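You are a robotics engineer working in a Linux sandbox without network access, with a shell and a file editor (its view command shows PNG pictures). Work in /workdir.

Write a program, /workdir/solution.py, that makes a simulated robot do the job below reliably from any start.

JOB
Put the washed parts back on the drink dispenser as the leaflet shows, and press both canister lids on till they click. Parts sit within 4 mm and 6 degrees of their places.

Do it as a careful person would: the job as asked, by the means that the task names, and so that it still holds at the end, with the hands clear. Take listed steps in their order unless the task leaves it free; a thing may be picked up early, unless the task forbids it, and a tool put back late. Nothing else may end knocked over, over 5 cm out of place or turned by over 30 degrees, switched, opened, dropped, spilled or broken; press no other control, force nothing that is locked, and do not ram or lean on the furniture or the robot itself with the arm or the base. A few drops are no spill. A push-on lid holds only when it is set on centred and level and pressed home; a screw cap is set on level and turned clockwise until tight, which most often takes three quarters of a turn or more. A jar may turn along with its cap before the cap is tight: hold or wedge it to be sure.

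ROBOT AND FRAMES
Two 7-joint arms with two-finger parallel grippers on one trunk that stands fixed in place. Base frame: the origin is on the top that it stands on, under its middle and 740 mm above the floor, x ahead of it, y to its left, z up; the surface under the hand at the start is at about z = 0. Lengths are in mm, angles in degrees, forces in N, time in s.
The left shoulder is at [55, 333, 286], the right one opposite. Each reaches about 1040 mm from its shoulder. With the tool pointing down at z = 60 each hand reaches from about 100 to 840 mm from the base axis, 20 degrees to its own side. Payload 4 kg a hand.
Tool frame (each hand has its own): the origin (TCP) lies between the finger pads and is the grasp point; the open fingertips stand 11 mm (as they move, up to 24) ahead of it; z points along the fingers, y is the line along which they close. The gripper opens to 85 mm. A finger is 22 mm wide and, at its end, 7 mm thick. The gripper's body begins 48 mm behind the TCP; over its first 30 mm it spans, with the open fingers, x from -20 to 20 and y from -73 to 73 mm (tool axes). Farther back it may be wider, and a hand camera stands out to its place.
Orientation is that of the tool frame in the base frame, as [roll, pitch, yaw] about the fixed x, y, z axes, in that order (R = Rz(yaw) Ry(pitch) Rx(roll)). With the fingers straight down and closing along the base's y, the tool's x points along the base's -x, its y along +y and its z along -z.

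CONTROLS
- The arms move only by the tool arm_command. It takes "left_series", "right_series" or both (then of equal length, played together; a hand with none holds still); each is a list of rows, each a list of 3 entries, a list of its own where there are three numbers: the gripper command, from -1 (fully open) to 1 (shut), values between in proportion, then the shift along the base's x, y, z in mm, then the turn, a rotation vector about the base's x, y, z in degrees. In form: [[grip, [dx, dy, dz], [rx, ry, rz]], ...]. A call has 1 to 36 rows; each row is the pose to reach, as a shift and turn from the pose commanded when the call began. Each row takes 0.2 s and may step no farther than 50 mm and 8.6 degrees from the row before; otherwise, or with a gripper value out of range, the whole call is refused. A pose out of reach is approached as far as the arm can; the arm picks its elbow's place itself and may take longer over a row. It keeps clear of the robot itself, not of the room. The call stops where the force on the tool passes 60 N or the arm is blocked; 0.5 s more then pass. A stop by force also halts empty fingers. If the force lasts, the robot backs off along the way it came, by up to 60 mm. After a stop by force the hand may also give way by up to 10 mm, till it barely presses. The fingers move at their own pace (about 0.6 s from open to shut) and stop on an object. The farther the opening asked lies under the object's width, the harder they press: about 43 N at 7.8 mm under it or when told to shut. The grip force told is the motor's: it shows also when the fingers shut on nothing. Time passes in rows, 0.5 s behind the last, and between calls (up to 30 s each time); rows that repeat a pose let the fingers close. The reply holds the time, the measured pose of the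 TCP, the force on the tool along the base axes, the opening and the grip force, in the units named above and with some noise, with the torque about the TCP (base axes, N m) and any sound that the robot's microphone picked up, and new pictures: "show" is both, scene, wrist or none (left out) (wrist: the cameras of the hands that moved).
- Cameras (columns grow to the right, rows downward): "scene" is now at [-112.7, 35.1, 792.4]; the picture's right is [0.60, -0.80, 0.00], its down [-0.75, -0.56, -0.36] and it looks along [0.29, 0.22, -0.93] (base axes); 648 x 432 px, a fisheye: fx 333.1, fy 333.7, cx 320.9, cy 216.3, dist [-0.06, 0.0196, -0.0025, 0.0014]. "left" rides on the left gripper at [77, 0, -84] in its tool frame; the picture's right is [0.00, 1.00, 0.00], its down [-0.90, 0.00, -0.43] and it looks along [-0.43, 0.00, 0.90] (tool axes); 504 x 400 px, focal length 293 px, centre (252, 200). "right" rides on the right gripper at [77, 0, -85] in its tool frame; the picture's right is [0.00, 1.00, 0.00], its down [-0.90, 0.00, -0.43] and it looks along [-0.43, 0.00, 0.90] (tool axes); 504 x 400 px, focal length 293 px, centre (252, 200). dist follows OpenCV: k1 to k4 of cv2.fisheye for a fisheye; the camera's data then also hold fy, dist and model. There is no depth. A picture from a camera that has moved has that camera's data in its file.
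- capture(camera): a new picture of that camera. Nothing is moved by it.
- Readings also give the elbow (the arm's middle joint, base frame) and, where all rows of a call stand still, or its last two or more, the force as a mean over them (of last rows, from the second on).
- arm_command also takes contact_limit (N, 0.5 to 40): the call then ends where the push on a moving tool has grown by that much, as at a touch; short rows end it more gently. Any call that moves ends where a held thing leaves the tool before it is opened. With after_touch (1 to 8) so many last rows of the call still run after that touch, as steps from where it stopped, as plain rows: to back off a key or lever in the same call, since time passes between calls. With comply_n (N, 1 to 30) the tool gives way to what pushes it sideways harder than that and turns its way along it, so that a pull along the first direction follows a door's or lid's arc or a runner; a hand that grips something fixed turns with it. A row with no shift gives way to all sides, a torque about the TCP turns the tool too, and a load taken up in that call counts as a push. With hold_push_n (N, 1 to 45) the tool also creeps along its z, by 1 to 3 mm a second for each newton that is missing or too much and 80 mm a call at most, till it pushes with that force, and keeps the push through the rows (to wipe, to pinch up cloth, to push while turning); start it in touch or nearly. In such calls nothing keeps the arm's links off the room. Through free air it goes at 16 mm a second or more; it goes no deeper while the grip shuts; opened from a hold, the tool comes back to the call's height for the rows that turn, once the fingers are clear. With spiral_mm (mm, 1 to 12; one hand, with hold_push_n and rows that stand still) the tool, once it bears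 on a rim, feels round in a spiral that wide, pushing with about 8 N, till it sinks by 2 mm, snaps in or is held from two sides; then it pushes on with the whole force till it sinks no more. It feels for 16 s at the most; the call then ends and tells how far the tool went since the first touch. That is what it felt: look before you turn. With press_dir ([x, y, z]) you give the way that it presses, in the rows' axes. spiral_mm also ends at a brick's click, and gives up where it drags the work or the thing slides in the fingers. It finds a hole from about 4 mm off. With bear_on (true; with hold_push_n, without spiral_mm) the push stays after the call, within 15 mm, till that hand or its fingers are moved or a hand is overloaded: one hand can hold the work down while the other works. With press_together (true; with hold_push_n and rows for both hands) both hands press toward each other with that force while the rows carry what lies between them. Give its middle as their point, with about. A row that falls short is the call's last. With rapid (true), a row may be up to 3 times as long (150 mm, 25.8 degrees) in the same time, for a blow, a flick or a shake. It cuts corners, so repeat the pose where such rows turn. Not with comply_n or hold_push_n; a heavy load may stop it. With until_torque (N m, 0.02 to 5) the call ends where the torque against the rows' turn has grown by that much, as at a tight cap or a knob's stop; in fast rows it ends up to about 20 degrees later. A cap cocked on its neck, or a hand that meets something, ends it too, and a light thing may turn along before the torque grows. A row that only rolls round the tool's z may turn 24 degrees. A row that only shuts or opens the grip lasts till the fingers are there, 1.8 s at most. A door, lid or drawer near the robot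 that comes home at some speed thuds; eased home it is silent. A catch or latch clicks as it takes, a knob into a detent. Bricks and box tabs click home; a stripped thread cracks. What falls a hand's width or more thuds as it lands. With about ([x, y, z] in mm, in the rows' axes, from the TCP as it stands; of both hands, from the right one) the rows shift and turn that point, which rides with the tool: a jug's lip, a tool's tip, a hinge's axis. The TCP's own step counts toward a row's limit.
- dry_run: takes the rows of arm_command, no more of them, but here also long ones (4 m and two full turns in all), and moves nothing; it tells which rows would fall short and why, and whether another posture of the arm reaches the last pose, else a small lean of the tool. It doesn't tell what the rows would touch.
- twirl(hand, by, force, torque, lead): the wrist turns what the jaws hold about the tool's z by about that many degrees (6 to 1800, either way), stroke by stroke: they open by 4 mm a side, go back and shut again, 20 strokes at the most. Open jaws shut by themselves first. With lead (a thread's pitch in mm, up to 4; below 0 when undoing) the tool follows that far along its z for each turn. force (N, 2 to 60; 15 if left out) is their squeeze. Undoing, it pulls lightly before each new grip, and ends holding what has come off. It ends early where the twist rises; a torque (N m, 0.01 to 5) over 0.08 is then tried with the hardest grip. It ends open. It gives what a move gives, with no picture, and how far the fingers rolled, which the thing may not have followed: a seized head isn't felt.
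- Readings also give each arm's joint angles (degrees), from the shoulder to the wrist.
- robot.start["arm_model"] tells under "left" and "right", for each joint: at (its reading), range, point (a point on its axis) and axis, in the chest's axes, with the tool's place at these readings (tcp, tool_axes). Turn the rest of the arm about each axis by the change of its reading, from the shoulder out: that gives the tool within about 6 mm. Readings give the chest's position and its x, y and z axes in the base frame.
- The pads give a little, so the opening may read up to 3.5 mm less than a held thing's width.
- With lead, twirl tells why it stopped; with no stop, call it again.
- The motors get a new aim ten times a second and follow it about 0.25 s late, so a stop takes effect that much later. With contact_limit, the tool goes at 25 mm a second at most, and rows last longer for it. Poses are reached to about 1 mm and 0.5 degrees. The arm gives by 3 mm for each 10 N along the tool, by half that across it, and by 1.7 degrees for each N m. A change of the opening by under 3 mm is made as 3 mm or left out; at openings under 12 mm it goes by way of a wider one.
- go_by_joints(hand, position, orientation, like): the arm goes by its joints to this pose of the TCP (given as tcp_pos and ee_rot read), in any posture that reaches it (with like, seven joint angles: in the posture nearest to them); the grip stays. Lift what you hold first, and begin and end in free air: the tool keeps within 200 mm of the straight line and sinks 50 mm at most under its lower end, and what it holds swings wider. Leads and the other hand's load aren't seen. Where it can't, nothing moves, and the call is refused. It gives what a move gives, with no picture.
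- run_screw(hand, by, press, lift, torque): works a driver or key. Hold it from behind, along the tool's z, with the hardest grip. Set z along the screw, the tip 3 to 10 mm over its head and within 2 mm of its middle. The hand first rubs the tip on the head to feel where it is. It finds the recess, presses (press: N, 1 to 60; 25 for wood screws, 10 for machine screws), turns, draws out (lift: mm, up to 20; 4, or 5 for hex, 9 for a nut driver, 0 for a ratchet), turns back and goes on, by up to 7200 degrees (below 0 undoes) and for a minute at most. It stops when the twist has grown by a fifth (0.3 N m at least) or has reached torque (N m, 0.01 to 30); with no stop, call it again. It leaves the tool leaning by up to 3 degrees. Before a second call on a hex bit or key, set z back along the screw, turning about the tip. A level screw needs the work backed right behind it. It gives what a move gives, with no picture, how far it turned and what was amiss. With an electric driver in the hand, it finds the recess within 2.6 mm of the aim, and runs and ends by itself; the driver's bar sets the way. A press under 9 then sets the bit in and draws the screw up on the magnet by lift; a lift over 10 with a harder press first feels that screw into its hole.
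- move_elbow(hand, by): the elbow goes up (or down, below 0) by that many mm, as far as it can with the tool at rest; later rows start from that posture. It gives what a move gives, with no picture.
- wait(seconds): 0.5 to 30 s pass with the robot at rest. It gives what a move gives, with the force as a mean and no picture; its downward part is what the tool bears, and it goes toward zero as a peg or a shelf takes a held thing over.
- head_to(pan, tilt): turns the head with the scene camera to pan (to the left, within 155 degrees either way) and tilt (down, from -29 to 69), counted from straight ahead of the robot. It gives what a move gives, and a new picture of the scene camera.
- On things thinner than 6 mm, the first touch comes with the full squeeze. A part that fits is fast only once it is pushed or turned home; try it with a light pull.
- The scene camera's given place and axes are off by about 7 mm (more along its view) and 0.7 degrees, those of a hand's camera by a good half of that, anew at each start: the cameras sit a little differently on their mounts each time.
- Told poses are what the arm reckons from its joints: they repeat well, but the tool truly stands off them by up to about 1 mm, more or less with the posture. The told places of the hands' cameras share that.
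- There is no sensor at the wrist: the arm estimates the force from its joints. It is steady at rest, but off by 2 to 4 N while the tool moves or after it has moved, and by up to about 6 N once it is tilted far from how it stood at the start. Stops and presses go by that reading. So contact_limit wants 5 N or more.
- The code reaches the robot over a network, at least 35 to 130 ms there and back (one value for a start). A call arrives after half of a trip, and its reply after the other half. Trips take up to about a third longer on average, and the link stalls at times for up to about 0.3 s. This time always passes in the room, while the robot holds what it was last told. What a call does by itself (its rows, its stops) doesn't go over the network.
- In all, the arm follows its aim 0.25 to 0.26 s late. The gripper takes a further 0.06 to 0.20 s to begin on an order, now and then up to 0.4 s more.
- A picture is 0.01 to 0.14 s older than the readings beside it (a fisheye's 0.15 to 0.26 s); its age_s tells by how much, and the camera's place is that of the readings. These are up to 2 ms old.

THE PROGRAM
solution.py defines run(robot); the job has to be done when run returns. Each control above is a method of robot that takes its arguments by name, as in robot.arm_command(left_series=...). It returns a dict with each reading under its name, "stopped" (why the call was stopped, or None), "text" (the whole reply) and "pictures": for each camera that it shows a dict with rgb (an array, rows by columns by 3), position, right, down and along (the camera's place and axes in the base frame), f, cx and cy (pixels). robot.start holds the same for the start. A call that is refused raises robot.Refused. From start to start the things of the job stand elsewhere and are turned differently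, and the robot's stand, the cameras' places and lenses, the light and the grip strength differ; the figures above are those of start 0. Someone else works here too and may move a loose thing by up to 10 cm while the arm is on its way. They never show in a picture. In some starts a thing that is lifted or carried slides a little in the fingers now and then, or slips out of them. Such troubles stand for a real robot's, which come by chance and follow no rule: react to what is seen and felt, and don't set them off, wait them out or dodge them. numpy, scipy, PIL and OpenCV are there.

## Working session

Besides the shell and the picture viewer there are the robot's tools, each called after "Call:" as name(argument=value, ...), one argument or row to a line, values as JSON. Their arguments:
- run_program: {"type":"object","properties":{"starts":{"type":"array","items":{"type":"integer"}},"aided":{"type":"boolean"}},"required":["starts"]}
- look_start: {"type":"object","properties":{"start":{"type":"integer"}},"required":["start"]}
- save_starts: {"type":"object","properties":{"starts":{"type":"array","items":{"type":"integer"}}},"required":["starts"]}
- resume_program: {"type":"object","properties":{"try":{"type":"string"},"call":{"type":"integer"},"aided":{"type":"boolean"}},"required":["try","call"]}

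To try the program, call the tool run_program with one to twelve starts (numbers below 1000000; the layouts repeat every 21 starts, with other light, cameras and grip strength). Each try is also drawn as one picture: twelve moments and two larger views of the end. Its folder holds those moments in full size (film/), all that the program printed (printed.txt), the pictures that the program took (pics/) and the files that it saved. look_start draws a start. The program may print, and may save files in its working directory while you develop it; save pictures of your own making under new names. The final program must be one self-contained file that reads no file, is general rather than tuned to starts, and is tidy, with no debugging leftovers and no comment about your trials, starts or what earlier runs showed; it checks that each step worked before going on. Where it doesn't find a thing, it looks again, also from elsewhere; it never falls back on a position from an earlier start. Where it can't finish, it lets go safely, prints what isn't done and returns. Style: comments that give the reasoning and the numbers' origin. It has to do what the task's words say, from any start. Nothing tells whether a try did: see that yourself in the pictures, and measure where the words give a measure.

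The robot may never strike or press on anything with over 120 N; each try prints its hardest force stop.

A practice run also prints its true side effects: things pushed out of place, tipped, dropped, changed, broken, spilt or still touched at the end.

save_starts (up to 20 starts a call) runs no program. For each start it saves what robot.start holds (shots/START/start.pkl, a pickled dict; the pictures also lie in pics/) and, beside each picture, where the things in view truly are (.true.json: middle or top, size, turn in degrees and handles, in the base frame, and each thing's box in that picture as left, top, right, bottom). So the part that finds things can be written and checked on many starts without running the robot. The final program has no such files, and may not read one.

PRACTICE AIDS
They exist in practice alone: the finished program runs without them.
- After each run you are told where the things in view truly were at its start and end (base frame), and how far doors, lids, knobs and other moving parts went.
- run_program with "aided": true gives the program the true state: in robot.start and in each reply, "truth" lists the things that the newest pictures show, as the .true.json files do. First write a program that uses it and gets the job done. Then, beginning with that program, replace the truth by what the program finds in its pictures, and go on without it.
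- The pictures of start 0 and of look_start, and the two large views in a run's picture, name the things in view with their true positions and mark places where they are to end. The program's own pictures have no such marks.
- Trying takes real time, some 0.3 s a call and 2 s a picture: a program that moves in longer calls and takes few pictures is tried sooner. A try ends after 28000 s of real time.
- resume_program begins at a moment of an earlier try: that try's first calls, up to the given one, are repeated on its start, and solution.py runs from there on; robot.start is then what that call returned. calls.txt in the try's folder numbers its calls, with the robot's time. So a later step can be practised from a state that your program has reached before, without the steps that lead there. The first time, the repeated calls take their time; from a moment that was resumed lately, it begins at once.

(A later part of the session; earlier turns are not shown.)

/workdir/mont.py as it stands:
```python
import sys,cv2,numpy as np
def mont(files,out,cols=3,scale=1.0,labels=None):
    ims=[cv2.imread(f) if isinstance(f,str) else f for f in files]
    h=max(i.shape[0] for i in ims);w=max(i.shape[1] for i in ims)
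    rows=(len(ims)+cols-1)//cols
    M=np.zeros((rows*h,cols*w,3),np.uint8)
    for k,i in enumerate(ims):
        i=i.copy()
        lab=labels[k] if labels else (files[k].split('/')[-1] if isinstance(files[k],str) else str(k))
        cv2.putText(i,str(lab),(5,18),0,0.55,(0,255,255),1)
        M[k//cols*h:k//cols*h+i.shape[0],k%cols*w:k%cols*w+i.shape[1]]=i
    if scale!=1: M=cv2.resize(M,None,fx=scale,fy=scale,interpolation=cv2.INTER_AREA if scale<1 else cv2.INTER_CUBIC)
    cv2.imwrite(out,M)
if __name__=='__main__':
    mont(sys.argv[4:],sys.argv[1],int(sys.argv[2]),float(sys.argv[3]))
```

View /workdir/v/s117.png

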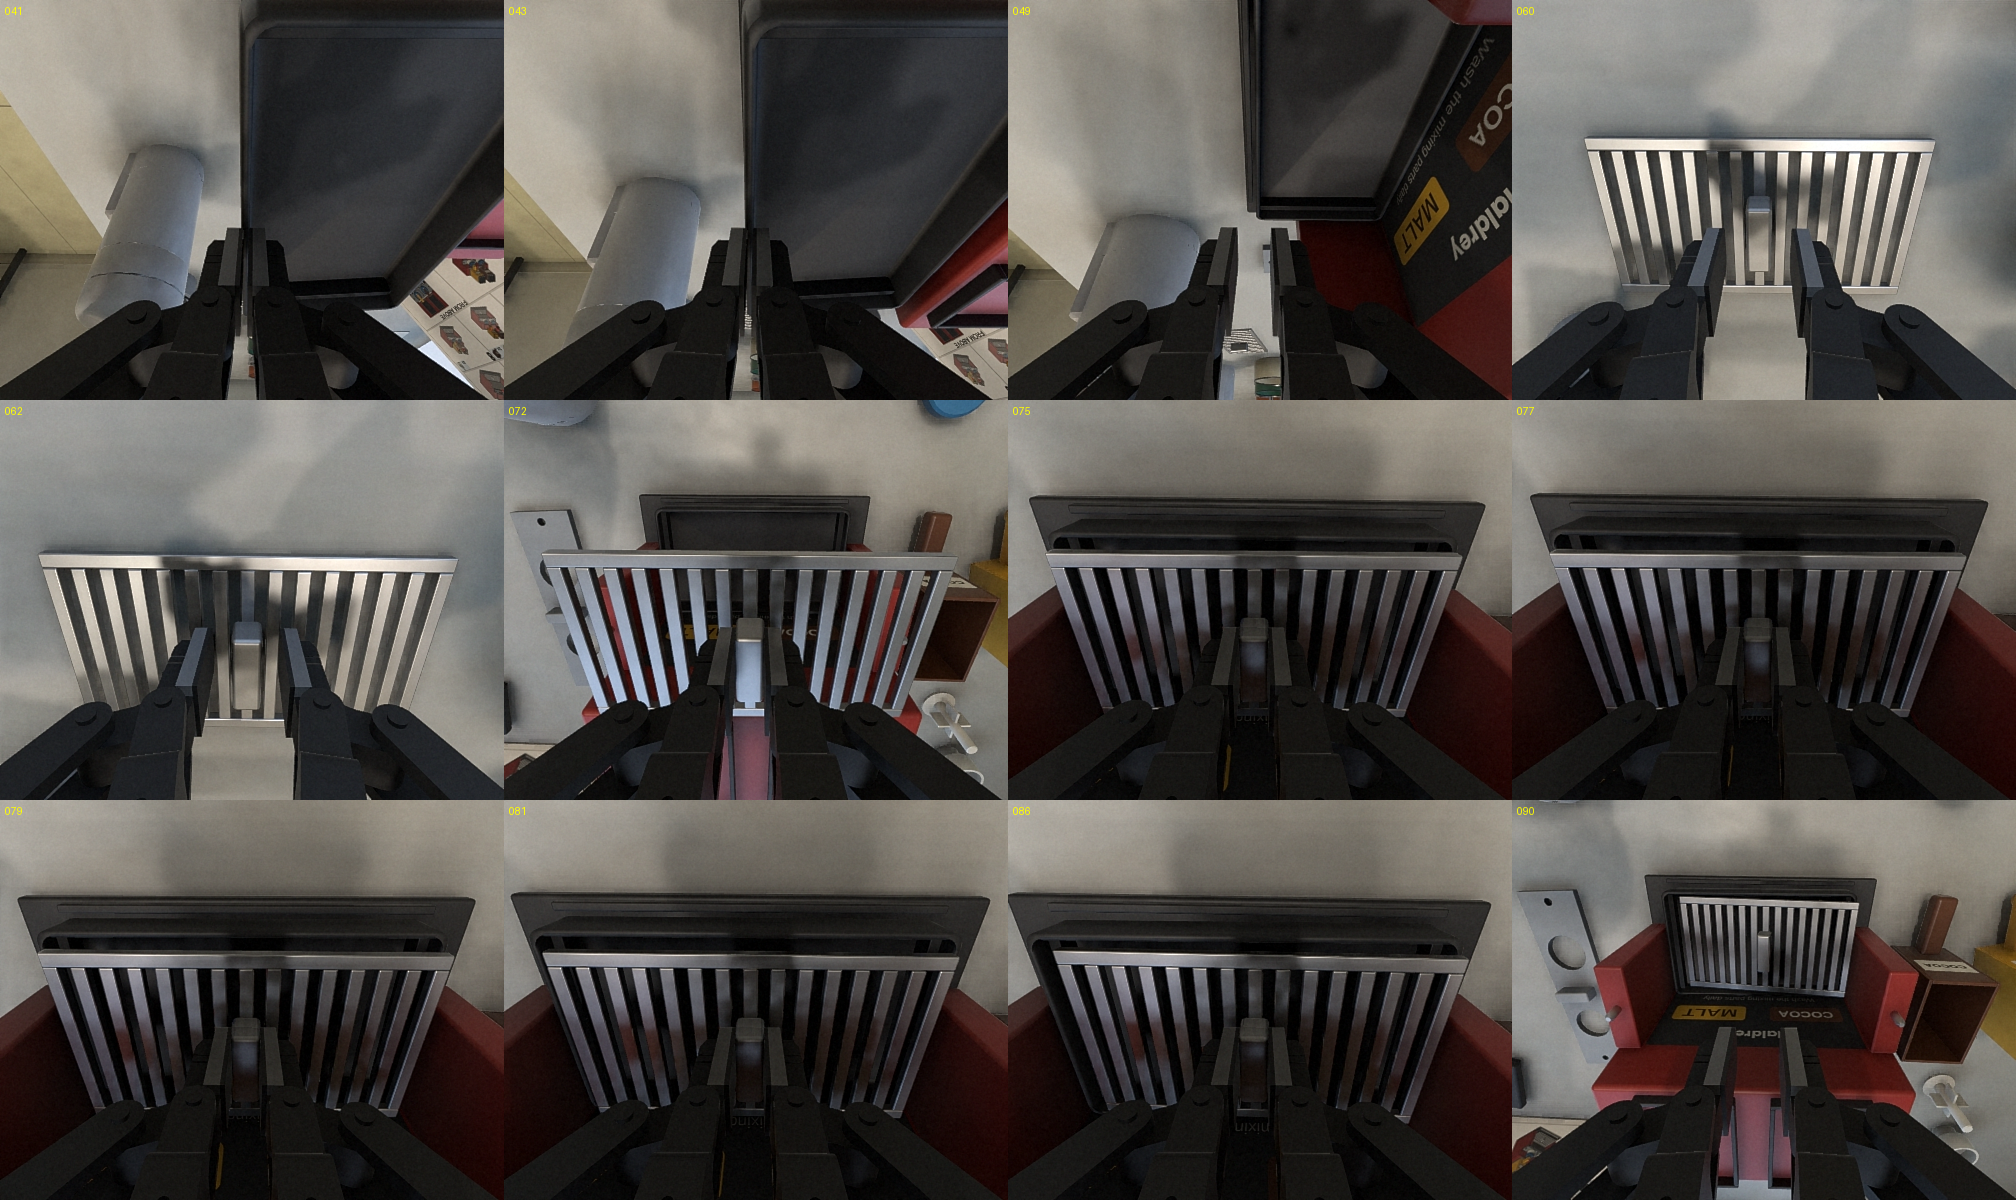

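```bash
cd /workdir && cat src/e_plan.py src/f_body.py
```

```text
# ---------------------------------------------------------------------------------- planning

# The room round the dispenser, in its frame: the wall on its left, the window behind it, and the
# counter on its right, which belongs to other work and is not examined, so the hands stay above it.
WALL_X, WINDOW_Y, OTHER_WORK_X, OTHER_WORK_Z = -640, 495, 720, 270
SWIVELS = np.array([0, -25, 25, -50, 50, -80, 80])
LEVERS = np.array([12, 12, 8, 9, 5, 5, 2.5])  # mm that a degree of each joint moves the hand, at most
FAR = 40.0  # gaps wider than this need not be known exactly

# Gaps to keep: to things, to the robot itself, and above the counter. Slow straight moves may pass
# closely (the robot's own guard stops at 7 by these balls); joint moves stray, and pass over parts
# that may have been moved unseen (up to 90 tall).
CLOSE, WIDE, GATE = np.array([2, 7, 3]), np.array([15, 17, 100]), np.array([20, 21, 108])
TIGHT = np.array([-1, 5, 3])  # where nothing else is left: the models are that unsure, and a touch stops the hand

Way = namedtuple("Way", "cost tools joints")  # a straight-line path, from a working pose out to free air
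Plan = namedtuple("Plan", "cost hand thing grasp reach take put")  # reach: the empty hand's way to the part


def begun_at(way, tool):
    """The tool poses of a way, moved so that it begins at a slightly different pose."""
    places = np.array(way.tools)[:, :3, 3]
    return pose(tool[:3, :3], places - places[0] + tool[:3, 3])


class Hand:
    """One arm: its kinematics, its latest readings, the opening asked of it, and what it holds."""

    def __init__(self, start, side):
        self.side, self.arm, self.mount = side, Arm(start, side), Mount()
        self.opening, self.load, self.grasp, self.grasped, self.other = OPEN, None, None, 0, None
        self.knocked = False  # whether its load has struck something since it was last measured
        self.read(start)
        self.sight = inv(self.tool) @ told_pose(start["pictures"][side])  # the camera in the tool frame

    def read(self, reply):
        self.q = np.array(reply[f"{self.side}_joint angles"])
        R = Rotation.from_euler("xyz", reply[f"{self.side}_ee_rot"], degrees=True).as_matrix()
        self.tool = pose(R, reply[f"{self.side}_tcp_pos"])
        self.width = float(np.clip(reply[f"{self.side}_gripper_width"], 0, OPEN))
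        self.force = np.array(reply[f"{self.side}_wrist_force"])

    def balls(self, q=None, widths=None):
        """Centres and radii of the links and the hand, for one posture or many."""
        tool, links = self.arm.forward(self.q if q is None else q)
        hand = np.unique(np.concatenate([hand_balls(w) for w in widths or [self.width]]), axis=0)
        return np.concatenate([links, apply(tool, hand[:, :3])], -2), np.r_[Arm.LINK_RADII, hand[:, 3]]

    def body(self):
        return np.r_[self.arm.column, np.c_[self.balls()]]


def sweep(a, b, step):
    """Postures on the straight joint move from a to b, so that the hand moves by `step` mm at most."""
    return np.linspace(a, b, int(np.abs(b - a) @ LEVERS / step) + 2)


def ball_gaps(centres, radii, balls):
    """For each posture, the least gap between its balls and a fixed set."""
    gaps = np.full(centres.shape[:2], FAR)
    for group in np.array_split(balls, len(balls) // 12 + 1):
        low, high = group[:, :3].min(0), group[:, :3].max(0)
        near = (np.abs(centres - (low + high) / 2) < (high - low) / 2 + group[:, 3].max() + 100).all(-1)
        apart = norm(centres[near][:, None] - group[:, :3], axis=-1) - group[:, 3]
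        gaps[near] = np.minimum(gaps[near], apart.min(1) - np.broadcast_to(radii, near.shape)[near])
    return gaps.min(1)


class Room:
    """The things known so far, and the search for postures and paths that keep clear of them."""

    def __init__(self):
        self.things, self.dispenser, self.close = [], None, CLOSE
        self.snags = []  # hands and tool poses that could not be reached, though the models saw no reason
        self.floor = 175  # till the counter has been looked over, paths also clear the 265 mm leaflet

    def distance(self, points, radii, without=None):
        """Gap from each ball to the nearest wall or thing."""
        radii = np.broadcast_to(radii, points.shape[:-1])
        gaps = np.full(radii.shape, FAR)
        if self.dispenser:
            x, y, z = np.moveaxis(apply(inv(self.dispenser.T), points), -1, 0)
            walls = np.minimum(x - WALL_X, WINDOW_Y - y)
            other_work = corner_distance(np.maximum(OTHER_WORK_X - x, -100 - y), z - OTHER_WORK_Z)
            gaps = np.minimum(gaps, np.minimum(walls, other_work) - radii)
        low = points[..., 2] - radii < 280 + FAR  # nothing on the counter is taller
        points, radii, least = points[low], radii[low], gaps[low]
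        for thing in self.things:
            if thing is not without:
                local = apply(inv(thing.T), points)
                near = (np.abs(local - thing.shape.middle) - thing.shape.half).max(1) - radii < least
                if near.any():
                    least[near] = np.minimum(least[near], thing.shape.distance(local[near]) - radii[near])
        gaps[low] = least
        return gaps

    def gaps(self, hand, q, widths, load=None, without=None, whole=False):
        """For each posture: the gaps to things, to the robot itself, and to the counter.

        Of the other arm only the fixed column counts unless `whole`, as it can be moved.
        """
        centres, radii = hand.balls(q, widths)
        upper_arm = centres[:, :10]
        if load is not None:
            carried = apply(hand.arm.forward(q)[0] @ load.T, load.shape.hull)
            centres, radii = np.concatenate([centres, carried], 1), np.r_[radii, np.zeros(carried.shape[1])]
        things = self.distance(centres[:, 2:], radii[2:], without).min(1)  # the shoulder stays where it is
        other = hand.other.body() if whole else hand.other.arm.column
        robot = np.minimum(ball_gaps(centres, radii, np.r_[HEAD_POST, other]),
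                           ball_gaps(centres[:, 17:], radii[17:], hand.arm.column))
        own = norm(centres[:, 17:, None] - upper_arm[:, None, [0, 1, 3, 5]], axis=-1).min(-1) - radii[17:] - 52
        return np.c_[things, np.minimum(robot, own.min(1)), (centres[..., 2] - radii)[:, 10:].min(1) - self.floor]

    def postures(self, hand, tools, widths, without=None):
        """For each tool pose and swivel: the joint angles, and a cost that is infinite where they won't do."""
        q = hand.arm.inverse(tools[..., None, :, :], SWIVELS)
        spare = hand.arm.spare(q)
        cost = np.full(spare.shape, np.inf)
        for k in range(len(SWIVELS)):  # wider swivels only where narrower ones left something to wish for
            todo = (spare[..., k] > 0.5) & (cost.min(-1) > 5 + abs(SWIVELS[k]) / 5)
            if todo.any():
                room = self.gaps(hand, q[..., k, :][todo], widths, None, without) - self.close
                squeeze = np.maximum(10 - room[:, :2], 0).sum(1) + np.maximum(12 - spare[..., k][todo], 0)
                cost[..., k][todo] = np.where(room.min(1) >= 0, abs(SWIVELS[k]) / 5 + 1.5 * squeeze, np.inf)
        for snagged, T in self.snags:
            alike = (norm(tools[..., :3, 3] - T[:3, 3], axis=-1) < 15) & ((tools * T)[..., :3, :3].sum((-1, -2)) > 2.98)
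            cost[alike & (snagged is hand)] += 40
        return q, cost

    def way_out(self, hand, q, widths, load=None, rise=0, without=None):
        """A path of small straight steps from a posture to free air, the first `rise` mm straight up."""
        ring = rot(2, np.arange(0, 360, 30))[..., 0]
        headings = np.r_[[[0, 0, 1]], ring * 0.25 + [0, 0, 0.97], ring * 0.7 + [0, 0, 0.7], ring]
        tools, joints = [hand.arm.forward(q)[0]], [q]
        room = self.gaps(hand, q[None], widths, load, without)[0]
        while (room < GATE).any():
            risen = tools[-1][2, 3] - tools[0][2, 3]
            steep = headings[:13] if risen < 30 else headings  # till the fingers are past what they were round
            steps = headings[:1] * min(12, rise - risen) if risen < rise - 0.1 else steep * 12
            nexts = shifted(tools[-1], steps)
            q = hand.arm.inverse(nexts, joints[0][2])
            ok = (hand.arm.spare(q) > min(1, hand.arm.spare(joints[0]) - 0.1)) & (np.abs(q - joints[-1]).max(1) < 15)
            if len(tools) > 34 or not ok.any():
                return None
            nexts, q, steps = nexts[ok], q[ok], steps[ok]
            empty, laden = (self.gaps(hand, q, widths, carried, without) for carried in (None, load))
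            upward = steps[:, 2] == norm(steps, axis=1)  # a part may slide up along what it sat in
            allowed = (empty >= np.minimum(self.close, room)).all(1) & (upward | (laden >= CLOSE + [4, 0, 0]).all(1))
            worth = np.minimum(laden - GATE, 0) @ [1, 1, 0] * 0.5 * (room[2] > GATE[2] - 30) + steps[:, 2] + upward
            if not allowed.any():
                return None
            best = np.argmax(np.where(allowed, worth, -np.inf))
            tools.append(nexts[best])
            joints.append(q[best])
            room = laden[best]
        return Way(len(tools) / 2, tools, joints)

    def best_way(self, hand, q, cost, widths, load, rise, without=None):
        """The cheapest of a grasp's postures from which there is a way out, or None."""
        for index in np.argsort(cost, axis=None)[:7]:
            index = np.unravel_index(index, cost.shape)
            way = np.isfinite(cost[index]) and self.way_out(hand, q[index], widths, load, rise, without)
            if way:
                return way._replace(cost=way.cost + cost[index])
        return None

    def way_in(self, hand, way, thing, opening):
        """The empty hand's way to a grasp. A wall of a part that lies on its side is reached from its open end."""
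        if thing.T[2, 2] > 0.9 or thing.shape.gap(inv(thing.T) @ way.tools, hand_balls(opening)) > 0:
            return way
        tools = shifted(way.tools[0], np.arange(0, 49, 12)[:, None] * thing.T[:3, 2])
        q = hand.arm.inverse(tools, way.joints[0][2])
        if hand.arm.spare(q).min() < 0.5 or (self.gaps(hand, q, [opening], None, thing) < self.close).any():
            return None
        rest = self.way_out(hand, q[-1], [opening])
        return rest and Way(rest.cost, [*tools[:-1], *rest.tools], [*q[:-1], *rest.joints])

    def waypoints(self, hand, heights, rolls, spacing=21):
        """Postures with the fingers down, all round the arm's column, for some angles of the last joint."""
        grid = itertools.product((270, 390, 520), range(-168, 169, spacing), heights, rolls)
        radius, bearing, z, roll = np.array(list(grid)).T
        tools = shifted(at(z=z, yaw=bearing) @ pose(DOWN, radius[:, None] * [1, 0, 0]), hand.arm.shoulder * [1, 1, 0])
        q = hand.arm.inverse(tools, 0)
        q[:, 6] = roll
        return q[hand.arm.spare(q) > 0]

    def route(self, hand, goal, whole):
        """Postures that lead to a goal by straight joint moves, or None (a lazily checked road map)."""
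        def gaps(q):
            return self.gaps(hand, q, [hand.width], hand.load, whole=whole)

        margins = np.minimum(WIDE, gaps(np.array([hand.q, goal])).min(0) - 1)

        def free(a, b):
            q = sweep(a, b, 30)
            return all((gaps(part) >= margins).all() for part in (q[2::5], q) if len(part))

        if free(hand.q, goal):
            return goal[None]
        nodes = self.waypoints(hand, (240, 340, 440), (hand.q[6], goal[6]))
        nodes = np.r_[[hand.q, goal], nodes[(gaps(nodes) >= GATE).all(1)]]
        lengths = norm((nodes[:, None] - nodes) * LEVERS, axis=-1) + 80
        lengths[0, 1] = lengths[1, 0] = 0  # zero stands for no road
        checked = set()
        for _ in range(400):
            before = dijkstra(lengths, indices=1, return_predecessors=True)[1]
            if before[0] < 0:
                break
            path = [0]
            while path[-1] != 1:
                path.append(before[path[-1]])
            for a, b in zip(path, path[1:]):
                if (a, b) not in checked and not free(nodes[a], nodes[b]):
                    lengths[a, b] = lengths[b, a] = 0
                    break
                checked.add((a, b))
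            else:
                return nodes[path[1:]]
        return None

    def free_places(self, kind, rest, toward):
        """Poses for a part on the open counter, well within an arm's reach; those nearest a point come first."""
        yaws = np.arange(0, 360 / len(kind.turns) if rest is kind.rests[0] else 360, 45)
        x, y, yaw = np.array(list(itertools.product(range(-500, 551, 50), range(-250, 251, 50), yaws))).T
        places = self.dispenser.T @ at(x, y, 0, yaw) @ rest
        feet = norm(places[:, None, :3, 3] - [(0, 0, 0), (60, 330, 0), (60, -330, 0)], axis=2).min(1)
        places = places[(self.distance(apply(places, kind.shape.hull), 0).min(1) > 20) & (feet > 190) & (feet < 640)]
        return places[np.argsort(norm(places[:, :3, 3] - toward, axis=1))][:200]

    def way_to(self, hand, goal, rise):
        """The best way for a hand to bring its load to a goal, or None."""
        q, cost = self.postures(hand, goal @ hand.load.kind.turns @ inv(hand.load.T), parting(hand.grasped))
        cost += np.nan_to_num(np.abs(q[..., 6] - hand.q[6])) / 60
        return self.best_way(hand, q, cost, parting(hand.grasped), hand.load, rise)

    def transfer(self, hand, thing, goal, rise):
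        """The best plan by which this hand takes a thing to a goal, or None."""
        kind = thing.kind
        holds = np.array([grasp.tool for grasp in kind.takes])
        ends = [T @ kind.turns @ holds[:, None] for T in (goal, thing.T)]
        q = np.zeros((2, len(holds), len(kind.turns), len(SWIVELS), 7))
        cost = np.full(q.shape[:-1], np.inf)
        from_above = (ends[1][..., 2, 2] < -0.55).any(1)
        for width in {grasp.width for grasp in kind.takes}:
            todo = from_above & [grasp.width == width for grasp in kind.takes]
            for end in (0, 1) if thing.loose else (1, 0):  # the harder end first
                if todo.any():
                    widths = (parting, reaching)[end](width)
                    q[end, todo], cost[end, todo] = self.postures(hand, ends[end][todo], widths, thing)
                    todo &= np.isfinite(cost[end]).any((1, 2))
        cost += np.nan_to_num(np.abs(q[..., 6] - hand.q[6])) / 60  # rather not roll the wrist far
        totals = cost.min((2, 3)).sum(0) + [grasp.cost for grasp in kind.takes]
        lift = 0 if thing.loose else max(30, kind.stages[0])  # it may have to be taken out of its seat again
        for i in np.argsort(totals)[:10]:
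            if np.isfinite(totals[i]):
                grasp = kind.takes[i]
                load = Thing(kind, inv(grasp.tool))
                put = self.best_way(hand, q[0, i], cost[0, i], parting(grasp.width), load, rise, thing)
                take = put and self.best_way(hand, q[1, i], cost[1, i], reaching(grasp.width), load, lift, thing)
                reach = take and self.way_in(hand, take, thing, reaching(grasp.width)[1])
                if reach:
                    return Plan(grasp.cost + put.cost + take.cost, hand, thing, grasp, reach, take, put)
        return None


# ---------------------------------------------------------------------------------- moving

class Body:
    """Moves the arms along planned paths, takes pictures, and keeps the hands' readings up to date."""

    def __init__(self, robot):
        self.robot, self.room, self.head = robot, Room(), Mount()
        self.hands = [Hand(robot.start, side) for side in ("left", "right")]
        self.hands[0].other, self.hands[1].other = self.hands[::-1]
        self.clicks, self.lost = 0, None  # lost: a part that has gone, with the pose that it last had

    def order(self, control, **arguments):
        reply = getattr(self.robot, control)(**arguments)
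        for hand in self.hands:
            hand.read(reply)
        self.clicks += bool(re.search(r"heard:.*(snap|click)", reply["text"]))
        for hand in self.hands:
            if hand.load and hand.width < 0.6 * hand.grasped:  # the jaws are shutting, on a thinner spot or on nothing
                hand.read(self.robot.wait(seconds=0.5))
                hand.grasped = hand.width
                if hand.width < 1.2:  # the thinnest wall is 2.5 thick
                    self.lost, hand.load = Thing(hand.load.kind, hand.tool @ hand.load.T), None
                    raise Trouble(f"the {self.lost.kind.name} slipped out")
        return reply

    def view(self, picture, hand=None):
        """A picture of a hand's camera or the head's; all but that hand itself is masked generously."""
        far = np.concatenate([HEAD_POST] + [other.body() for other in self.hands if other is not hand])
        far[:, 3] = 1.1 * far[:, 3] + 3
        if hand is None:
            return View(picture, told_pose(picture), self.head, far)
        own = hand.body()
        own[own[:, 3] > 40, 3] += 6
        # The camera's told place and the TCP's disagree by a millimetre; the TCP is the one that is steered.
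        return View(picture, hand.tool @ hand.sight, hand.mount, np.r_[far, own], [pads(hand.width, hand.tool)])

    def look(self, hand):
        return self.view(self.robot.capture(camera=hand.side)["pictures"][hand.side], hand)

    def rows(self, hand, tools, **options):
        """One call with a row for each tool pose. A stop resets the commanded pose, so rows start from the measured."""
        grip = float(1 - 2 * hand.opening / OPEN)
        series = [[grip, six[:3].tolist(), six[3:].tolist()] for six in (difference(hand.tool, T) for T in tools)]
        return self.order("arm_command", show="none", **{f"{hand.side}_series": series}, **options)

    def glide(self, hand, tools, step=14, **options):
        """Straight moves through tool poses, `step` mm or 5 degrees a row; gives the reason of a stop, or None."""
        poses = []
        for a, b in zip([hand.tool, *tools], tools):
            six = difference(a, b)
            count = int(max(norm(six[:3]) / step, norm(six[3:]) / 5)) + 1
            for part in nudge(six * np.arange(1, count + 1)[:, None] / count):
                poses.append(pose(part[:3, :3] @ a[:3, :3], a[:3, 3] + part[:3, 3]))
        for first in range(0, len(poses), 36):
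            stopped = self.rows(hand, poses[first:first + 36], **options)["stopped"]
            if stopped:
                return stopped
        arrived, rest = near(hand.tool, tools[-1], 4, 3), difference(hand.tool, tools[-1])[:3]
        if norm(rest) > 2:  # something bears the hand: ease off, so that it does not press on
            self.rows(hand, [shifted(hand.tool, -np.clip(rest, -25, 25))])
        return None if arrived else "fell short"

    def grip(self, hand, opening):
        if opening != hand.opening:
            hand.opening = opening
            self.rows(hand, [hand.tool] * 4)

    def back_out(self, hand, tools):
        """Leaves along a way from wherever on it the hand has stopped."""
        nearest = np.argmin(norm(tools[:, :3, 3] - hand.tool[:3, 3], axis=1))
        self.glide(hand, tools[min(nearest + 1, len(tools) - 1):])

    def rise(self, hand):
        """Brings the hand out into free air, if it is not there."""
        if (self.room.gaps(hand, hand.q[None], [hand.width], hand.load) < WIDE).any():
            way = self.room.way_out(hand, hand.q, [hand.width], hand.load)
            self.glide(hand, way.tools[1:] if way else [shifted(hand.tool, (0, 0, 60))], contact_limit=15)

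    def follow(self, hand, path):
        """Joint moves through postures, in pieces short enough for the robot to keep to their line."""
        for goal in path:
            count = int(np.abs(goal - hand.q)[:6].max() / 45) + 1
            for q in np.linspace(hand.q, goal, count + 1)[1:]:
                T = hand.arm.forward(q)[0]
                angles = Rotation.from_matrix(T[:3, :3]).as_euler("xyz", degrees=True)
                try:
                    stopped = self.order("go_by_joints", hand=hand.side, position=T[:3, 3].tolist(),
                                         orientation=angles.tolist(), like=q.tolist())["stopped"]
                except self.robot.Refused:  # close to the other arm, only rows are taken
                    stopped = self.glide(hand, hand.arm.forward(sweep(hand.q, q, 40)[1:])[0], step=45)
                if stopped:
                    raise Trouble(f"the {hand.side} arm was {stopped}")

    def parking(self, hand, inward):
        """Postures in free air, with the shoulder turned toward the other arm by `inward` degrees at most."""
        spots = self.room.waypoints(hand, (240, 340, 440), (hand.q[6], -90, 90), 7)
        spots = spots[spots[:, 0] < inward]
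        return spots[(self.room.gaps(hand, spots, [hand.width], hand.load) >= GATE).all(1)]

    def park(self, hand, spots, worth=0):
        """Goes to a near and worthy one of some postures, past the other arm as it stands; tells whether it did."""
        self.rise(hand)
        for spot in spots[np.argsort(np.abs(spots - hand.q) @ LEVERS - worth)][:8]:
            path = self.room.route(hand, spot, whole=True)
            if path is not None:
                self.follow(hand, path)
                return True
        return False

    def make_way(self, hand, postures):
        """Moves the other arm aside if it stands near any of this arm's postures; tells whether it is clear now."""
        other = hand.other
        centres, radii = hand.balls(postures, [OPEN])
        fine = np.c_[centres.reshape(-1, 3), np.tile(radii, len(postures))]
        coarse = fine[fine[:, 3] > 20] + [0, 0, 0, 20]  # the large balls, grown to cover the small ones
        if hand.load:
            coarse = np.r_[coarse, np.c_[hand.arm.forward(postures)[0][:, :3, 3], np.full(len(postures), 120)]]

        def gaps(q):
            """Its shoulder cannot leave, but it can turn its narrow side; so there half of the gap will do."""
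            centres, radii = other.balls(q)
            return np.minimum(ball_gaps(centres[:, 5:], radii[5:], coarse),
                              2 * ball_gaps(centres[:, :5], radii[:5], fine))

        if gaps(other.q[None])[0] > 25:
            return True
        spots = self.parking(other, 50)  # farther in stands the head's post
        room = gaps(spots)
        enough = min(room.max(initial=0) - 4, 25)
        return gaps(other.q[None])[0] > enough or self.park(other, spots[room > enough], 100 * room[room > enough])

    def travel(self, hand, goal, then=()):
        """Goes to a posture in free air, with the other arm clear of the way there and of the postures `then`."""
        self.rise(hand)
        for _ in range(3):
            path = self.room.route(hand, goal, whole=False)
            if path is not None:
                postures = [sweep(a, b, 90) for a, b in zip([hand.q, *path], path)] + [[q] for q in then[::3]]
                if self.make_way(hand, np.concatenate(postures)):
                    return self.follow(hand, path)
            # It may be this arm that hems the other one in, or it may be too low to turn its wrist.
            if not self.park(hand, self.parking(hand, 5)) and hand.tool[2, 3] < 400:
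                self.glide(hand, [shifted(hand.tool, (0, 0, 90))], contact_limit=15)
        raise Trouble(f"the {hand.side} arm finds no way")
```

```bash
cd /workdir && cat src/z_dev.py build.sh; cat dev.py | head -80
```

```text
import pickle, time, os
np.set_printoptions(precision=1, suppress=True, linewidth=200)
LOG = open('log.txt', 'w')
def log(*a): LOG.write(' '.join(map(str, a)).replace('np.float64', '').replace('array', '').replace('([', '[').replace('])', ']') + '\n'); LOG.flush()
class Spy:
    def __init__(s, robot):
        s._r = robot; s.start = robot.start; s.Refused = robot.Refused; s.n = 0; s.truth = robot.start.get('truth'); s.t0 = time.time()
    def __getattr__(s, name):
        def call(**k):
            short = {a: (f'{len(v)} rows to {v[-1][0]:.2f} {np.array(v[-1][1])} {np.array(v[-1][2])}' if a.endswith('series') else np.array(v) if isinstance(v, list) else v) for a, v in k.items() if a != 'show'}
            try: r = getattr(s._r, name)(**k)
            except s.Refused as e:
                log('  REFUSED', name, short, e); raise
            s.n += 1
            h = k.get('hand') or ('left' if 'left_series' in k else 'right' if 'right_series' in k else None)
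            log(f'  #{s.n} {time.time()-s.t0:.0f}s t={r.get("time")}', name, *[f'{a}={v}' for a, v in short.items()], *(['->', np.array(r[h + '_tcp_pos']), 'q', np.array(r[h + '_joint angles']).round(), 'w', r[h + '_gripper_width'], 'F', np.array(r[h + '_wrist_force'])] if h else []), r.get('stopped') or '', *re.findall('heard:.*', r['text']))
            if r.get('pictures'): s.truth = r.get('truth')
            s.last = r
            return r
        return call
_view = Body.view
NV = [0]
def view(self, picture, hand=None):
    v = _view(self, picture, hand); v.n = NV[0]; NV[0] += 1
    side = [hand.side if hand else 'scene']
    pickle.dump(dict(picture=picture, told=v.told, side=side[0], mount=v.mount.T, balls=v.balls, fingers=hand and (hand.width, v.fingers[0].T), truth=self.robot.truth, things=[(t.kind.name, t.T, t.seat) for t in self.room.things],
                     grasp=hand and hand.grasp and tuple(hand.grasp), hands=[(h.side, h.q, h.tool, h.width, h.load and (h.load.kind.name, h.load.T)) for h in self.hands]), open(f'v{v.n:03d}.pkl', 'wb'))
    log('  view', v.n, side[0], v.eye)
    return v
Body.view = view
_print = print
def print(*a, **k):
    if 'file' in k: return _print(*a, **k)
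    log('>>', *a)
def true_pose(t):
    T = at(*t['centre'][:2], t.get('foot_top_z', [0])[0], t['yaw'])
    return T @ at(0, 27) if t['name'] in ('cocoa canister', 'malt canister') else T
def versus(robot, thing, T=None):
    T = thing.T if T is None else T
    c = [t for t in robot.truth or [] if t['name'].endswith(thing.kind.name)]
    if not c: return None
    t = min(c, key=lambda t: norm(true_pose(t)[:3, 3] - T[:3, 3]))
    return difference(thing.kind.nearest_turn(true_pose(t), T), T)[[0, 1, 2, 5]], t['tilt']
def wrap(cls, name, after):
    f = getattr(cls, name)
    def g(self, *a, **k):
        t0 = time.time(); r = f(self, *a, **k); after(self, r, time.time() - t0, *a); return r
    setattr(cls, name, g)
wrap(Scout, 'leaflet_in', lambda s, r, dt, *a: log('leaflet', r[0], r[1] and r[1].T[:3, 3]))
wrap(Scout, 'sightings', lambda s, r, dt, *a: log(f'sightings {dt:.1f}s', [(t.kind.name.split()[-1], round(float(w), 1), t.T[:2, 3].round().tolist()) for w, t in r]))
wrap(Scout, 'find_all', lambda s, r, dt: log('FOUND', *[f'\n   {t.kind.name} {t.T[:3, 3]} {yaw_of(t.T):.1f}' for t in s.room.things], *[difference(np.eye(4), h.mount.T).round(2).tolist() for h in s.body.hands]))
wrap(Scout, 'refresh', lambda s, r, dt, v, t=None: t and log(f'refresh {dt:.1f}s', r, t.kind.name, t.T[:3, 3], np.array(v.support(t, s.room.things)).round(2).tolist(), versus(s.body.robot, t)))
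wrap(Job, 'plan', lambda s, r, dt, *a: r and log(f'PLAN {dt:.1f}s', r and (r.hand.side, r.thing.kind.name, round(float(r.cost)), r.grasp.tool[:3, 3], r.grasp.tool[:3, 2].round(2).tolist(), r.take.joints[0], r.put.joints[0])))
wrap(Job, 'preview', lambda s, r, dt, p, b: log('preview', *[(t.kind.name.split()[-1], (versus(s.body.robot, t) or [0])[0]) for t in b]))
wrap(Job, 'measure', lambda s, r, dt, h, b=(): log(f'measure {dt:.1f}s in hand', inv(h.load.T)[:3, 3], Rotation.from_matrix(h.load.T[:3, :3]).as_euler('zxy', degrees=True), 'err', versus(s.body.robot, h.load, h.tool @ h.load.T), *[(t.kind.name.split()[-1], (versus(s.body.robot, t) or [0])[0]) for t in b]))
wrap(Job, 'inspect', lambda s, r, dt, h, t, seat: log('inspected', t.kind.name, difference(seat, inv(s.room.dispenser.T) @ t.T)))
wrap(Job, 'lower', lambda s, r, dt, *a: r or log('>> lower failed'))
_run = run
def run(robot):
    pickle.dump(robot.start, open('start.pkl', 'wb'))
    _run(Spy(robot))
wrap(Scout, 'fallen_in', lambda s, r, dt, *a: log(f'fallen {dt:.1f}s', round(float(r[0]), 2), r[1] and (r[1].T[:3, 3], r[1].T[:3, 2].round(2).tolist(), versus(s.body.robot, r[1]))))
DROPS = {}
_take = Job.take
def take(self, plan):
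    _take(self, plan)
    how = DROPS.pop(plan.thing.kind.name, None)
    if how:
        b, h = self.body, plan.hand
        if how == 'mid':
            path = self.room.route(h, plan.put.joints[-1], whole=False)
            b.travel(h, path[0] if len(path) > 1 else (h.q + path[0]) / 2)
        if how == 'put': b.travel(h, plan.put.joints[-1])
        if isinstance(how, tuple):
            T = h.tool @ pose(rot(how[0], how[1]))
            low = min(apply(T @ h.load.T, h.load.shape.hull)[:, 2].min(), (apply(T, hand_balls(85)[:, :3])[:, 2] - hand_balls(85)[:, 3]).min())
            b.glide(h, [T, shifted(T, (0, 0, min(0, how[2] - low)))], contact_limit=8)
        log('>> FORCED DROP', how, h.tool[:3, 3])
        b.grip(h, h.grasped + 12); b.grip(h, 0)
Job.take = take
#!/bin/sh
cd /workdir
if [ "$1" = final ]; then cat src/[a-y]_*.py > solution.py; else cat src/[a-z]_*.py > solution.py; fi
python3 -m py_compile solution.py
import sys,re,pickle,json,glob,time,os
exec(''.join(open(f).read() for f in sorted(glob.glob('/workdir/src/[a-y]_*.py'))))
from mont import mont
np.set_printoptions(precision=1,suppress=True,linewidth=200)
def bright(rgb,g=0.7):
    a=rgb[...,::-1].astype(float); return np.clip((a/np.percentile(a,99.5))**g*255,0,255).astype(np.uint8)
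def draw(view,rgb,things,z=2,others=(),cols=None):
    im=cv2.resize(bright(rgb),None,fx=z,fy=z,interpolation=cv2.INTER_CUBIC)
    for k,t in enumerate(things):
        P,_,_=view.edges(t,others)
        for u in (view.project(apply(t.T,P))+.5)*z-.5:
            cv2.circle(im,(int(u[0]*16),int(u[1]*16)),10,cols[k] if cols else (0,255,0),-1,cv2.LINE_AA,4)
    return im
def balls_of(r,arms):
    B=[HEAD_POST]
    for s,a in arms.items():
        T,C=a.forward(np.array(r[s+'_joint angles'])); H=hand_balls(r[s+'_gripper_width'])
        B+=[a.column,np.c_[C,a.LINK_RADII],np.c_[apply(T,H[:,:3]),H[:,3]]]
    return np.concatenate(B)
KINDS={k.name:k for k in (PAN,GRID,BRIDGE,FUNNEL,HOOD,ROTOR,COCOA,MALT,LID,LEAFLET)}; KINDS['drink dispenser']=DISPENSER
def true_thing(t):
    k=KINDS.get(t['name'])
    if k is None: return None
    T=at(*t['centre'][:2],t['foot_top_z'][0] if 'foot_top_z' in t else 0,t['yaw'])
    if k in (COCOA,MALT): T=T@at(0,27)
    if k is LEAFLET: T=T@EASEL
    return Thing(k,T)
LAY=pickle.load(open('/workdir/layouts.pkl','rb'))
def layout(n):
    out=[]
    for t in map(true_thing,LAY[n%21]):
        if t and not any(u.kind is t.kind and norm(u.T[:3,3]-t.T[:3,3])<20 for u in out): out.append(t)
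    return out
KINDS['dispenser']=DISPENSER
def load_view(run,n):
    d=pickle.load(open(sorted(glob.glob(f'/workdir/runs/{run}*/v{n:03d}.pkl'),key=len)[0],'rb')); m=Mount(); m.T=d['mount']
    v=View(d['picture'],d.get('told',told_pose(d['picture'])),m,d['balls'],[pads(*d['fingers'])] if d.get('fingers') else []); v.side=d['side']; v.rgb=d['picture']['rgb']; v.truth=d['truth']; v.things=[]
    for name,T,seat in d['things']: t=Thing(KINDS[name],T); t.seat=seat; v.things.append(t)
    v.held=None
    for side,q,tool,w,load in d['hands']:
        if side==d['side']:
            v.tool=tool; v.q=q; v.width=w
            if load: v.held=Thing(KINDS[load[0]],tool@load[1])
    return v
def load_state(run,n):
    """A Body-like state from a saved view."""
    f=sorted(glob.glob(f'/workdir/runs/{run}*/v{n:03d}.pkl'),key=len)[0]; d=pickle.load(open(f,'rb')); st=pickle.load(open(os.path.dirname(f)+'/start.pkl','rb'))
    b=Body(type('R',(),dict(start=st))); b.room.floor=0; b.scout=Scout(b)
    for name,T,seat in d['things']: t=Thing(KINDS[name],T); t.seat=seat; b.room.things.append(t)
    b.room.dispenser=b.room.things[0]
    for h,(side,q,tool,w,load) in zip(b.hands,d['hands']):
        h.q,h.tool,h.width=q,tool,w
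        if load: h.load=Thing(KINDS[load[0]],load[1]); h.grasped=w
    return b
DPOS={0:(270,300),20:(270,300),2:(270,350),13:(270,350),17:(270,350),4:(270,600),7:(270,600),12:(270,500),3:(320,650),8:(320,650),11:(320,650),16:(320,650),19:(320,550),15:(320,450),5:(320,350),6:(320,350),9:(320,350),14:(320,350),18:(320,300),10:(320,250)}
def true_D(n): return Thing(DISPENSER,at(450,-80) if n%21==1 else at(*DPOS[n%21],0,-90))
```

```bash
cd /workdir && ./build.sh && cat src/d_vision.py
```

```text
# ---------------------------------------------------------------------------------- seeing

def sample(image, pixels):
    """The image's values at pixel places given in a 2-D array of them; zero outside the image."""
    return cv2.remap(image, np.ascontiguousarray(pixels, np.float32), None, cv2.INTER_LINEAR)


def blur(image, sigma):
    return cv2.GaussianBlur(image, (0, 0), sigma)


class Mount:
    """How a camera truly sits, as a pose in the frame that the robot tells for it."""

    def __init__(self):
        self.T = np.eye(4)


def told_pose(picture):
    axes = np.array([picture["right"], picture["down"], picture["along"]]).T
    return pose(Rotation.from_matrix(axes).as_matrix(), picture["position"])


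class View:
    """One picture, with its camera and what of the robot may stand in front: balls, and the finger pads."""

    def __init__(self, picture, told, mount, balls, fingers=()):
        self.told, self.mount, self.dist = told, mount, picture.get("dist")
        self.focal = np.array([picture["f"], picture.get("fy") or picture["f"]])
        self.centre = np.array([picture["cx"], picture["cy"]]) - 0.5
        self.balls = balls[norm(balls[:, :3] - self.told[:3, 3], axis=1) > balls[:, 3] + 32]  # not its own housing
        self.fingers = fingers
        # The square root evens out edges in light and in shade.
        rgb = picture["rgb"].astype(np.float32)
        self.tone = np.sqrt(blur(rgb, 0.7) / np.float32(np.percentile(rgb, 90) + 1) + 0.02)
        # Edge directions as (cos, sin) of the doubled angle, about 1 long on any clear edge. Slow
        # ramps, as at shadows, are taken out first; the camera's grain sets what counts as clear.
        gx, gy = cv2.Sobel(self.tone, -1, 1, 0, scale=1 / 8), cv2.Sobel(self.tone, -1, 0, 1, scale=1 / 8)
        xx, xy, yy = (blur((a * b).sum(2), 0.6) for a, b in ((gx, gx), (gx, gy), (gy, gy)))
        self.grain = float(np.sqrt(np.percentile(xx + yy, 35)))
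        crisp = np.maximum((gx * (gx - blur(gx, 3)) + gy * (gy - blur(gy, 3))).sum(2), 0)
        strongest = cv2.dilate(crisp, np.ones((5, 5))) + (3 * self.grain + 0.004) ** 2
        strength = np.sqrt(crisp / strongest) * crisp / (crisp + (2 * self.grain) ** 2)
        self.lines = np.dstack([xx - yy, 2 * xy]) * (strength / (xx + yy + 1e-9))[..., None]
        # Colour, free of the camera's cast: the bulk of any picture is the grey counter.
        log = np.log(blur(rgb, 1.0) + 4)
        light = log[log[..., 1] > np.percentile(log[..., 1], 40)]
        self.colour = log - np.median(light, 0)

    @property
    def camera(self):
        return self.told @ self.mount.T

    @property
    def eye(self):
        return self.camera[:3, 3]

    def lens(self, points):
        """Pixels of points given in the camera's frame."""
        if self.dist is None:
            return points[..., :2] / np.maximum(points[..., 2:], 1) * self.focal + self.centre
        aside = norm(points[..., :2], axis=-1, keepdims=True) + 1e-9
        angle = np.arctan2(aside, points[..., 2:])
        angle = angle * np.polyval([*self.dist[::-1], 1], angle ** 2)
        return points[..., :2] / aside * angle * self.focal + self.centre

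    def project(self, points):
        return self.lens(apply(inv(self.camera), points))

    def shows(self, points, margin=0.5):
        """Which points lie in the picture, and not behind the robot."""
        shown = (np.abs(self.project(points) - self.centre) < self.centre - 4).all(-1)
        ray, to_ball = points[shown] - self.eye, self.balls[:, :3] - self.eye
        length = norm(ray, axis=1, keepdims=True)
        along = (ray / length) @ to_ball.T
        reach = self.balls[:, 3] + margin
        behind = ((to_ball ** 2).sum(1) - along ** 2 < reach ** 2) & (along > 0) & (along < length + self.balls[:, 3])
        shown[shown] = ~behind.any(1)
        return shown

    def trace(self, T, points, tangents):
        """Pixels, normals and pixels per mm along the edge, for edge points of a thing at pose T."""
        local = inv(self.camera) @ T
        pixels = self.lens(apply(local, points))
        along = self.lens(apply(local, points + tangents)) - pixels
        scale = norm(along, axis=-1) + 1e-9
        return pixels, along[..., ::-1] * [1, -1] / scale[..., None], scale

    def edges(self, thing, others=()):
        """The thing's edge points and tangents that this picture can show, and their share of all."""
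        points, tangents = thing.shape.edges(apply(inv(thing.T), self.eye)[0])
        world = apply(thing.T, points)
        shown = self.shows(world)
        for other in (*others, *self.fingers):
            if other is not thing and shown.any():
                into = inv(other.T)
                shown[shown] = ~other.shape.hides(apply(into, world[shown]), apply(into, self.eye)[0], 0.5)
        return points[shown], tangents[shown], shown.mean()

    def match(self, pixels, normals, tolerance):
        """How far along each normal the best edge lies, preferring near ones, and how clear it is."""
        reach = int(2.5 * tolerance + 2)
        offsets = np.arange(-reach, reach + 0.1, 0.5)
        across = pixels[:, None] + offsets[:, None] * normals[:, None]
        profile = sum(sample(self.tone, across + k * normals[:, None, ::-1] * [1, -1]) for k in (-1.5, 0, 1.5)) / 3
        slope = norm(profile[:, 2:] - profile[:, :-2], axis=2)
        before, here, after = slope[:, :-2], slope[:, 1:-1], slope[:, 2:]
        clear = here ** 2 / (here ** 2 + (3 * self.grain + 0.012) ** 2)
        worth = clear * (here >= after) * (here > before) * np.exp(-0.5 * (offsets[2:-2] / tolerance) ** 2)
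        best = np.arange(len(pixels)), worth.argmax(1)
        fine = 0.25 * (before[best] - after[best]) / np.minimum(before[best] - 2 * here[best] + after[best], -1e-6)
        return offsets[2:-2][best[1]] + np.clip(fine, -0.25, 0.25), clear[best] * (worth[best] > 0.01)

    def agreement(self, thing, others):
        """For each bit of edge that can show: how well the picture bears it out (up to 1), and its pixels."""
        points, tangents, share = self.edges(thing, others)
        if len(points) < 12:
            return np.zeros(1), np.ones(1), 0
        pixels, normals, scale = self.trace(thing.T, points, tangents)
        return (sample(self.lines, pixels[None])[0] * doubled(normals)).sum(1), scale * thing.shape.step, share

    def support(self, thing, others=()):
        """How well the picture bears the thing's edges out on average, and what share of them it could show."""
        agreement, lengths, share = self.agreement(thing, others)
        return np.average(agreement, weights=lengths), share

    def evidence(self, thing, others=()):
        """The pixels of edge that are borne out, less what a fit finds by chance."""
        agreement, lengths, _ = self.agreement(thing, others)
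        return (agreement - 0.15) @ lengths

    def has_colour(self, thing, others=()):
        """Whether the picture has the colour of the thing's kind just inside its edges."""
        raised = thing.T[2, 3] > 10  # on the dispenser, pale parts take on the tints round them, others a little
        if raised and thing.kind.colour is PALE:
            return True
        inside = 0.8 * self.edges(thing, others)[0] + 0.2 * thing.shape.middle
        red, green, blue = sample(self.colour, self.project(apply(thing.T, inside))[None])[0].T
        tint = np.median([green, red - green, blue - green], axis=1)
        low, high = thing.kind.colour
        return (low - 0.1 * raised < tint).all() and (tint < high + 0.1 * raised).all()


def doubled(normals):
    x, y = normals[..., 0], normals[..., 1]
    return np.stack([x * x - y * y, 2 * x * y], -1)


def fit(sights, freedom, tolerances, others=()):
    """Moves things and mounts till the models' edges lie on the pictures' (Gauss-Newton).

    sights: pairs of a thing and a view. freedom: for each body that may move, how far it is likely to
    be off, as three shifts and three turns in its own frame. tolerances: pixels, one for each round.
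    """
    if not sights:
        return
    bodies = list(freedom)
    starts = [body.T for body in bodies]
    stiffness = 1 / (np.concatenate([freedom[body] for body in bodies]) + 1e-3) ** 2
    x = np.zeros(len(stiffness))
    for turn, tolerance in enumerate(tolerances):
        if turn % 3 == 0:
            shown = [view.edges(thing, others) for thing, view in sights]
        H, g = np.diag(stiffness), -stiffness * x
        for (thing, view), (points, tangents, _) in zip(sights, shown):
            if len(points) < 8:
                continue
            pixels, normals, scale = view.trace(thing.T, points, tangents)
            gap, weight = view.match(pixels, normals, tolerance)
            weight = weight / (1 + (2 * gap / tolerance) ** 2) * np.minimum(scale * thing.shape.step / 10, 1)
            local = inv(view.camera) @ thing.T
            seen = apply(local, points)
            rate = np.stack([((view.lens(seen + step) - pixels) * normals).sum(1) for step in np.eye(3) / 10], 1) * 10
            J = np.zeros((len(points), len(x)))
            for body, lever, push in ((thing, points, rate @ local[:3, :3]), (view.mount, seen, -rate)):
                if body in freedom:
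                    i = 6 * bodies.index(body)
                    J[:, i:i + 6] = np.c_[push, np.radians(np.cross(lever, push))]
            H += J.T @ (J * weight[:, None])
            g += J.T @ (weight * gap)
        x += np.linalg.solve(H, g)
        for body, start, six in zip(bodies, starts, x.reshape(-1, 6)):
            body.T = start @ nudge(six)


def settle(thing, views, others):
    """Takes one of the poses that a thing is easily mistaken for, if the pictures clearly speak for it."""
    others = [other for other in others if other is not thing]
    for T in [thing.T @ mistake for mistake in thing.kind.mistakes]:
        rival = Thing(thing.kind, T)
        fit([(rival, view) for view in views], {rival: [2, 2, 0, 0, 0, 1]}, [3, 2, 1.5], others)
        if sum(view.evidence(rival, others) - view.evidence(thing, others) for view in views) > 10:
            thing.T = rival.T


def locate(view, thing, others, freedom, surprises):
    """Fits a thing where it is expected, unless the picture clearly speaks for one of some surprises.

    surprises: triples of the poses to try, the freedom to fit them with, and the support they must gain.
    """
    points, tangents, _ = view.edges(thing, others)
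    _, normals, scale = view.trace(thing.T, points, tangents)
    lines, trials = blur(view.lines, 2.5), [(thing.T, freedom, 0)]
    for poses, loose, handicap in surprises if len(points) > 12 else ():
        pixels = view.project(apply(poses, points))
        scores = (sample(lines, pixels) * doubled(normals)).sum(2) @ scale
        for _ in range(min(4, len(poses) // 4)):  # the best few that look different
            best = scores.argmax()
            trials.append((poses[best], loose, handicap))
            scores[norm(pixels - pixels[best], axis=2).mean(1) < 4] = -np.inf
    results = []
    for T, loose, handicap in trials:
        thing.T = T
        fit([(thing, view)], {thing: loose}, [5, 3, 2, 2, 1.5, 1.5], others)
        results.append((view.support(thing, others)[0] - handicap, thing.T))
    thing.T = max(results, key=lambda result: result[0])[1]


def candidates(view, shape, rest, yaws, centre, reach, cell, count):
    """The likeliest poses of a shape that rests in a given way, within a square on the counter.

    A level slice of the room looks the same wherever a thing stands in it. So the picture's edge
    directions are laid out on a grid for each height, and each edge point of the model, at each yaw,
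    adds one shifted window of these grids to the score of all places at once.
    """
    half = int(reach / cell)
    rim = int(norm(np.abs(shape.middle) + shape.half) / cell) + int(norm(rest[:2, 3]) / cell) + 2
    ticks = np.arange(-half - rim, half + rim + 1) * cell
    grid = np.stack(np.meshgrid(centre[0] + ticks, centre[1] + ticks, [0], indexing="ij"), -1)[:, :, 0]
    spread = max(0.6, 0.6 * cell * view.focal[0] / norm(view.eye - [*centre, 0]))
    lines, slices, scores = blur(view.lines, spread), {}, []
    for yaw in yaws:
        T = at(*centre, 0, yaw) @ rest
        points, tangents = shape.edges(apply(inv(T), view.eye)[0])
        points, tangents = (part[::len(points) // 120 + 1] for part in (points, tangents))
        _, normals, scale = view.trace(T, points, tangents)
        cells = np.round((apply(T, points) - [*centre, 0]) / cell).astype(int) + [rim, rim, 0]
        score = np.zeros((2 * half + 1, 2 * half + 1), np.float32)
        for (i, j, level), weights in zip(cells, doubled(normals) * scale[:, None] / scale.sum()):
            if level not in slices:
                slices[level] = cv2.split(sample(lines, view.project(grid + [0, 0, level * cell])))
            for layer, weight in zip(slices[level], weights):
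                cv2.scaleAdd(layer[i:i + len(score), j:j + len(score)], weight, score, score)
        scores.append(score)
    best = np.max(scores, 0)
    peaks = np.argwhere(best == cv2.dilate(best, np.ones((7, 7))))
    peaks = peaks[np.argsort(-best[tuple(peaks.T)])[:count]]
    return [(best[i, j], at(*grid[i + rim, j + rim], yaws[np.argmax([s[i, j] for s in scores])]) @ rest)
            for i, j in peaks]
```

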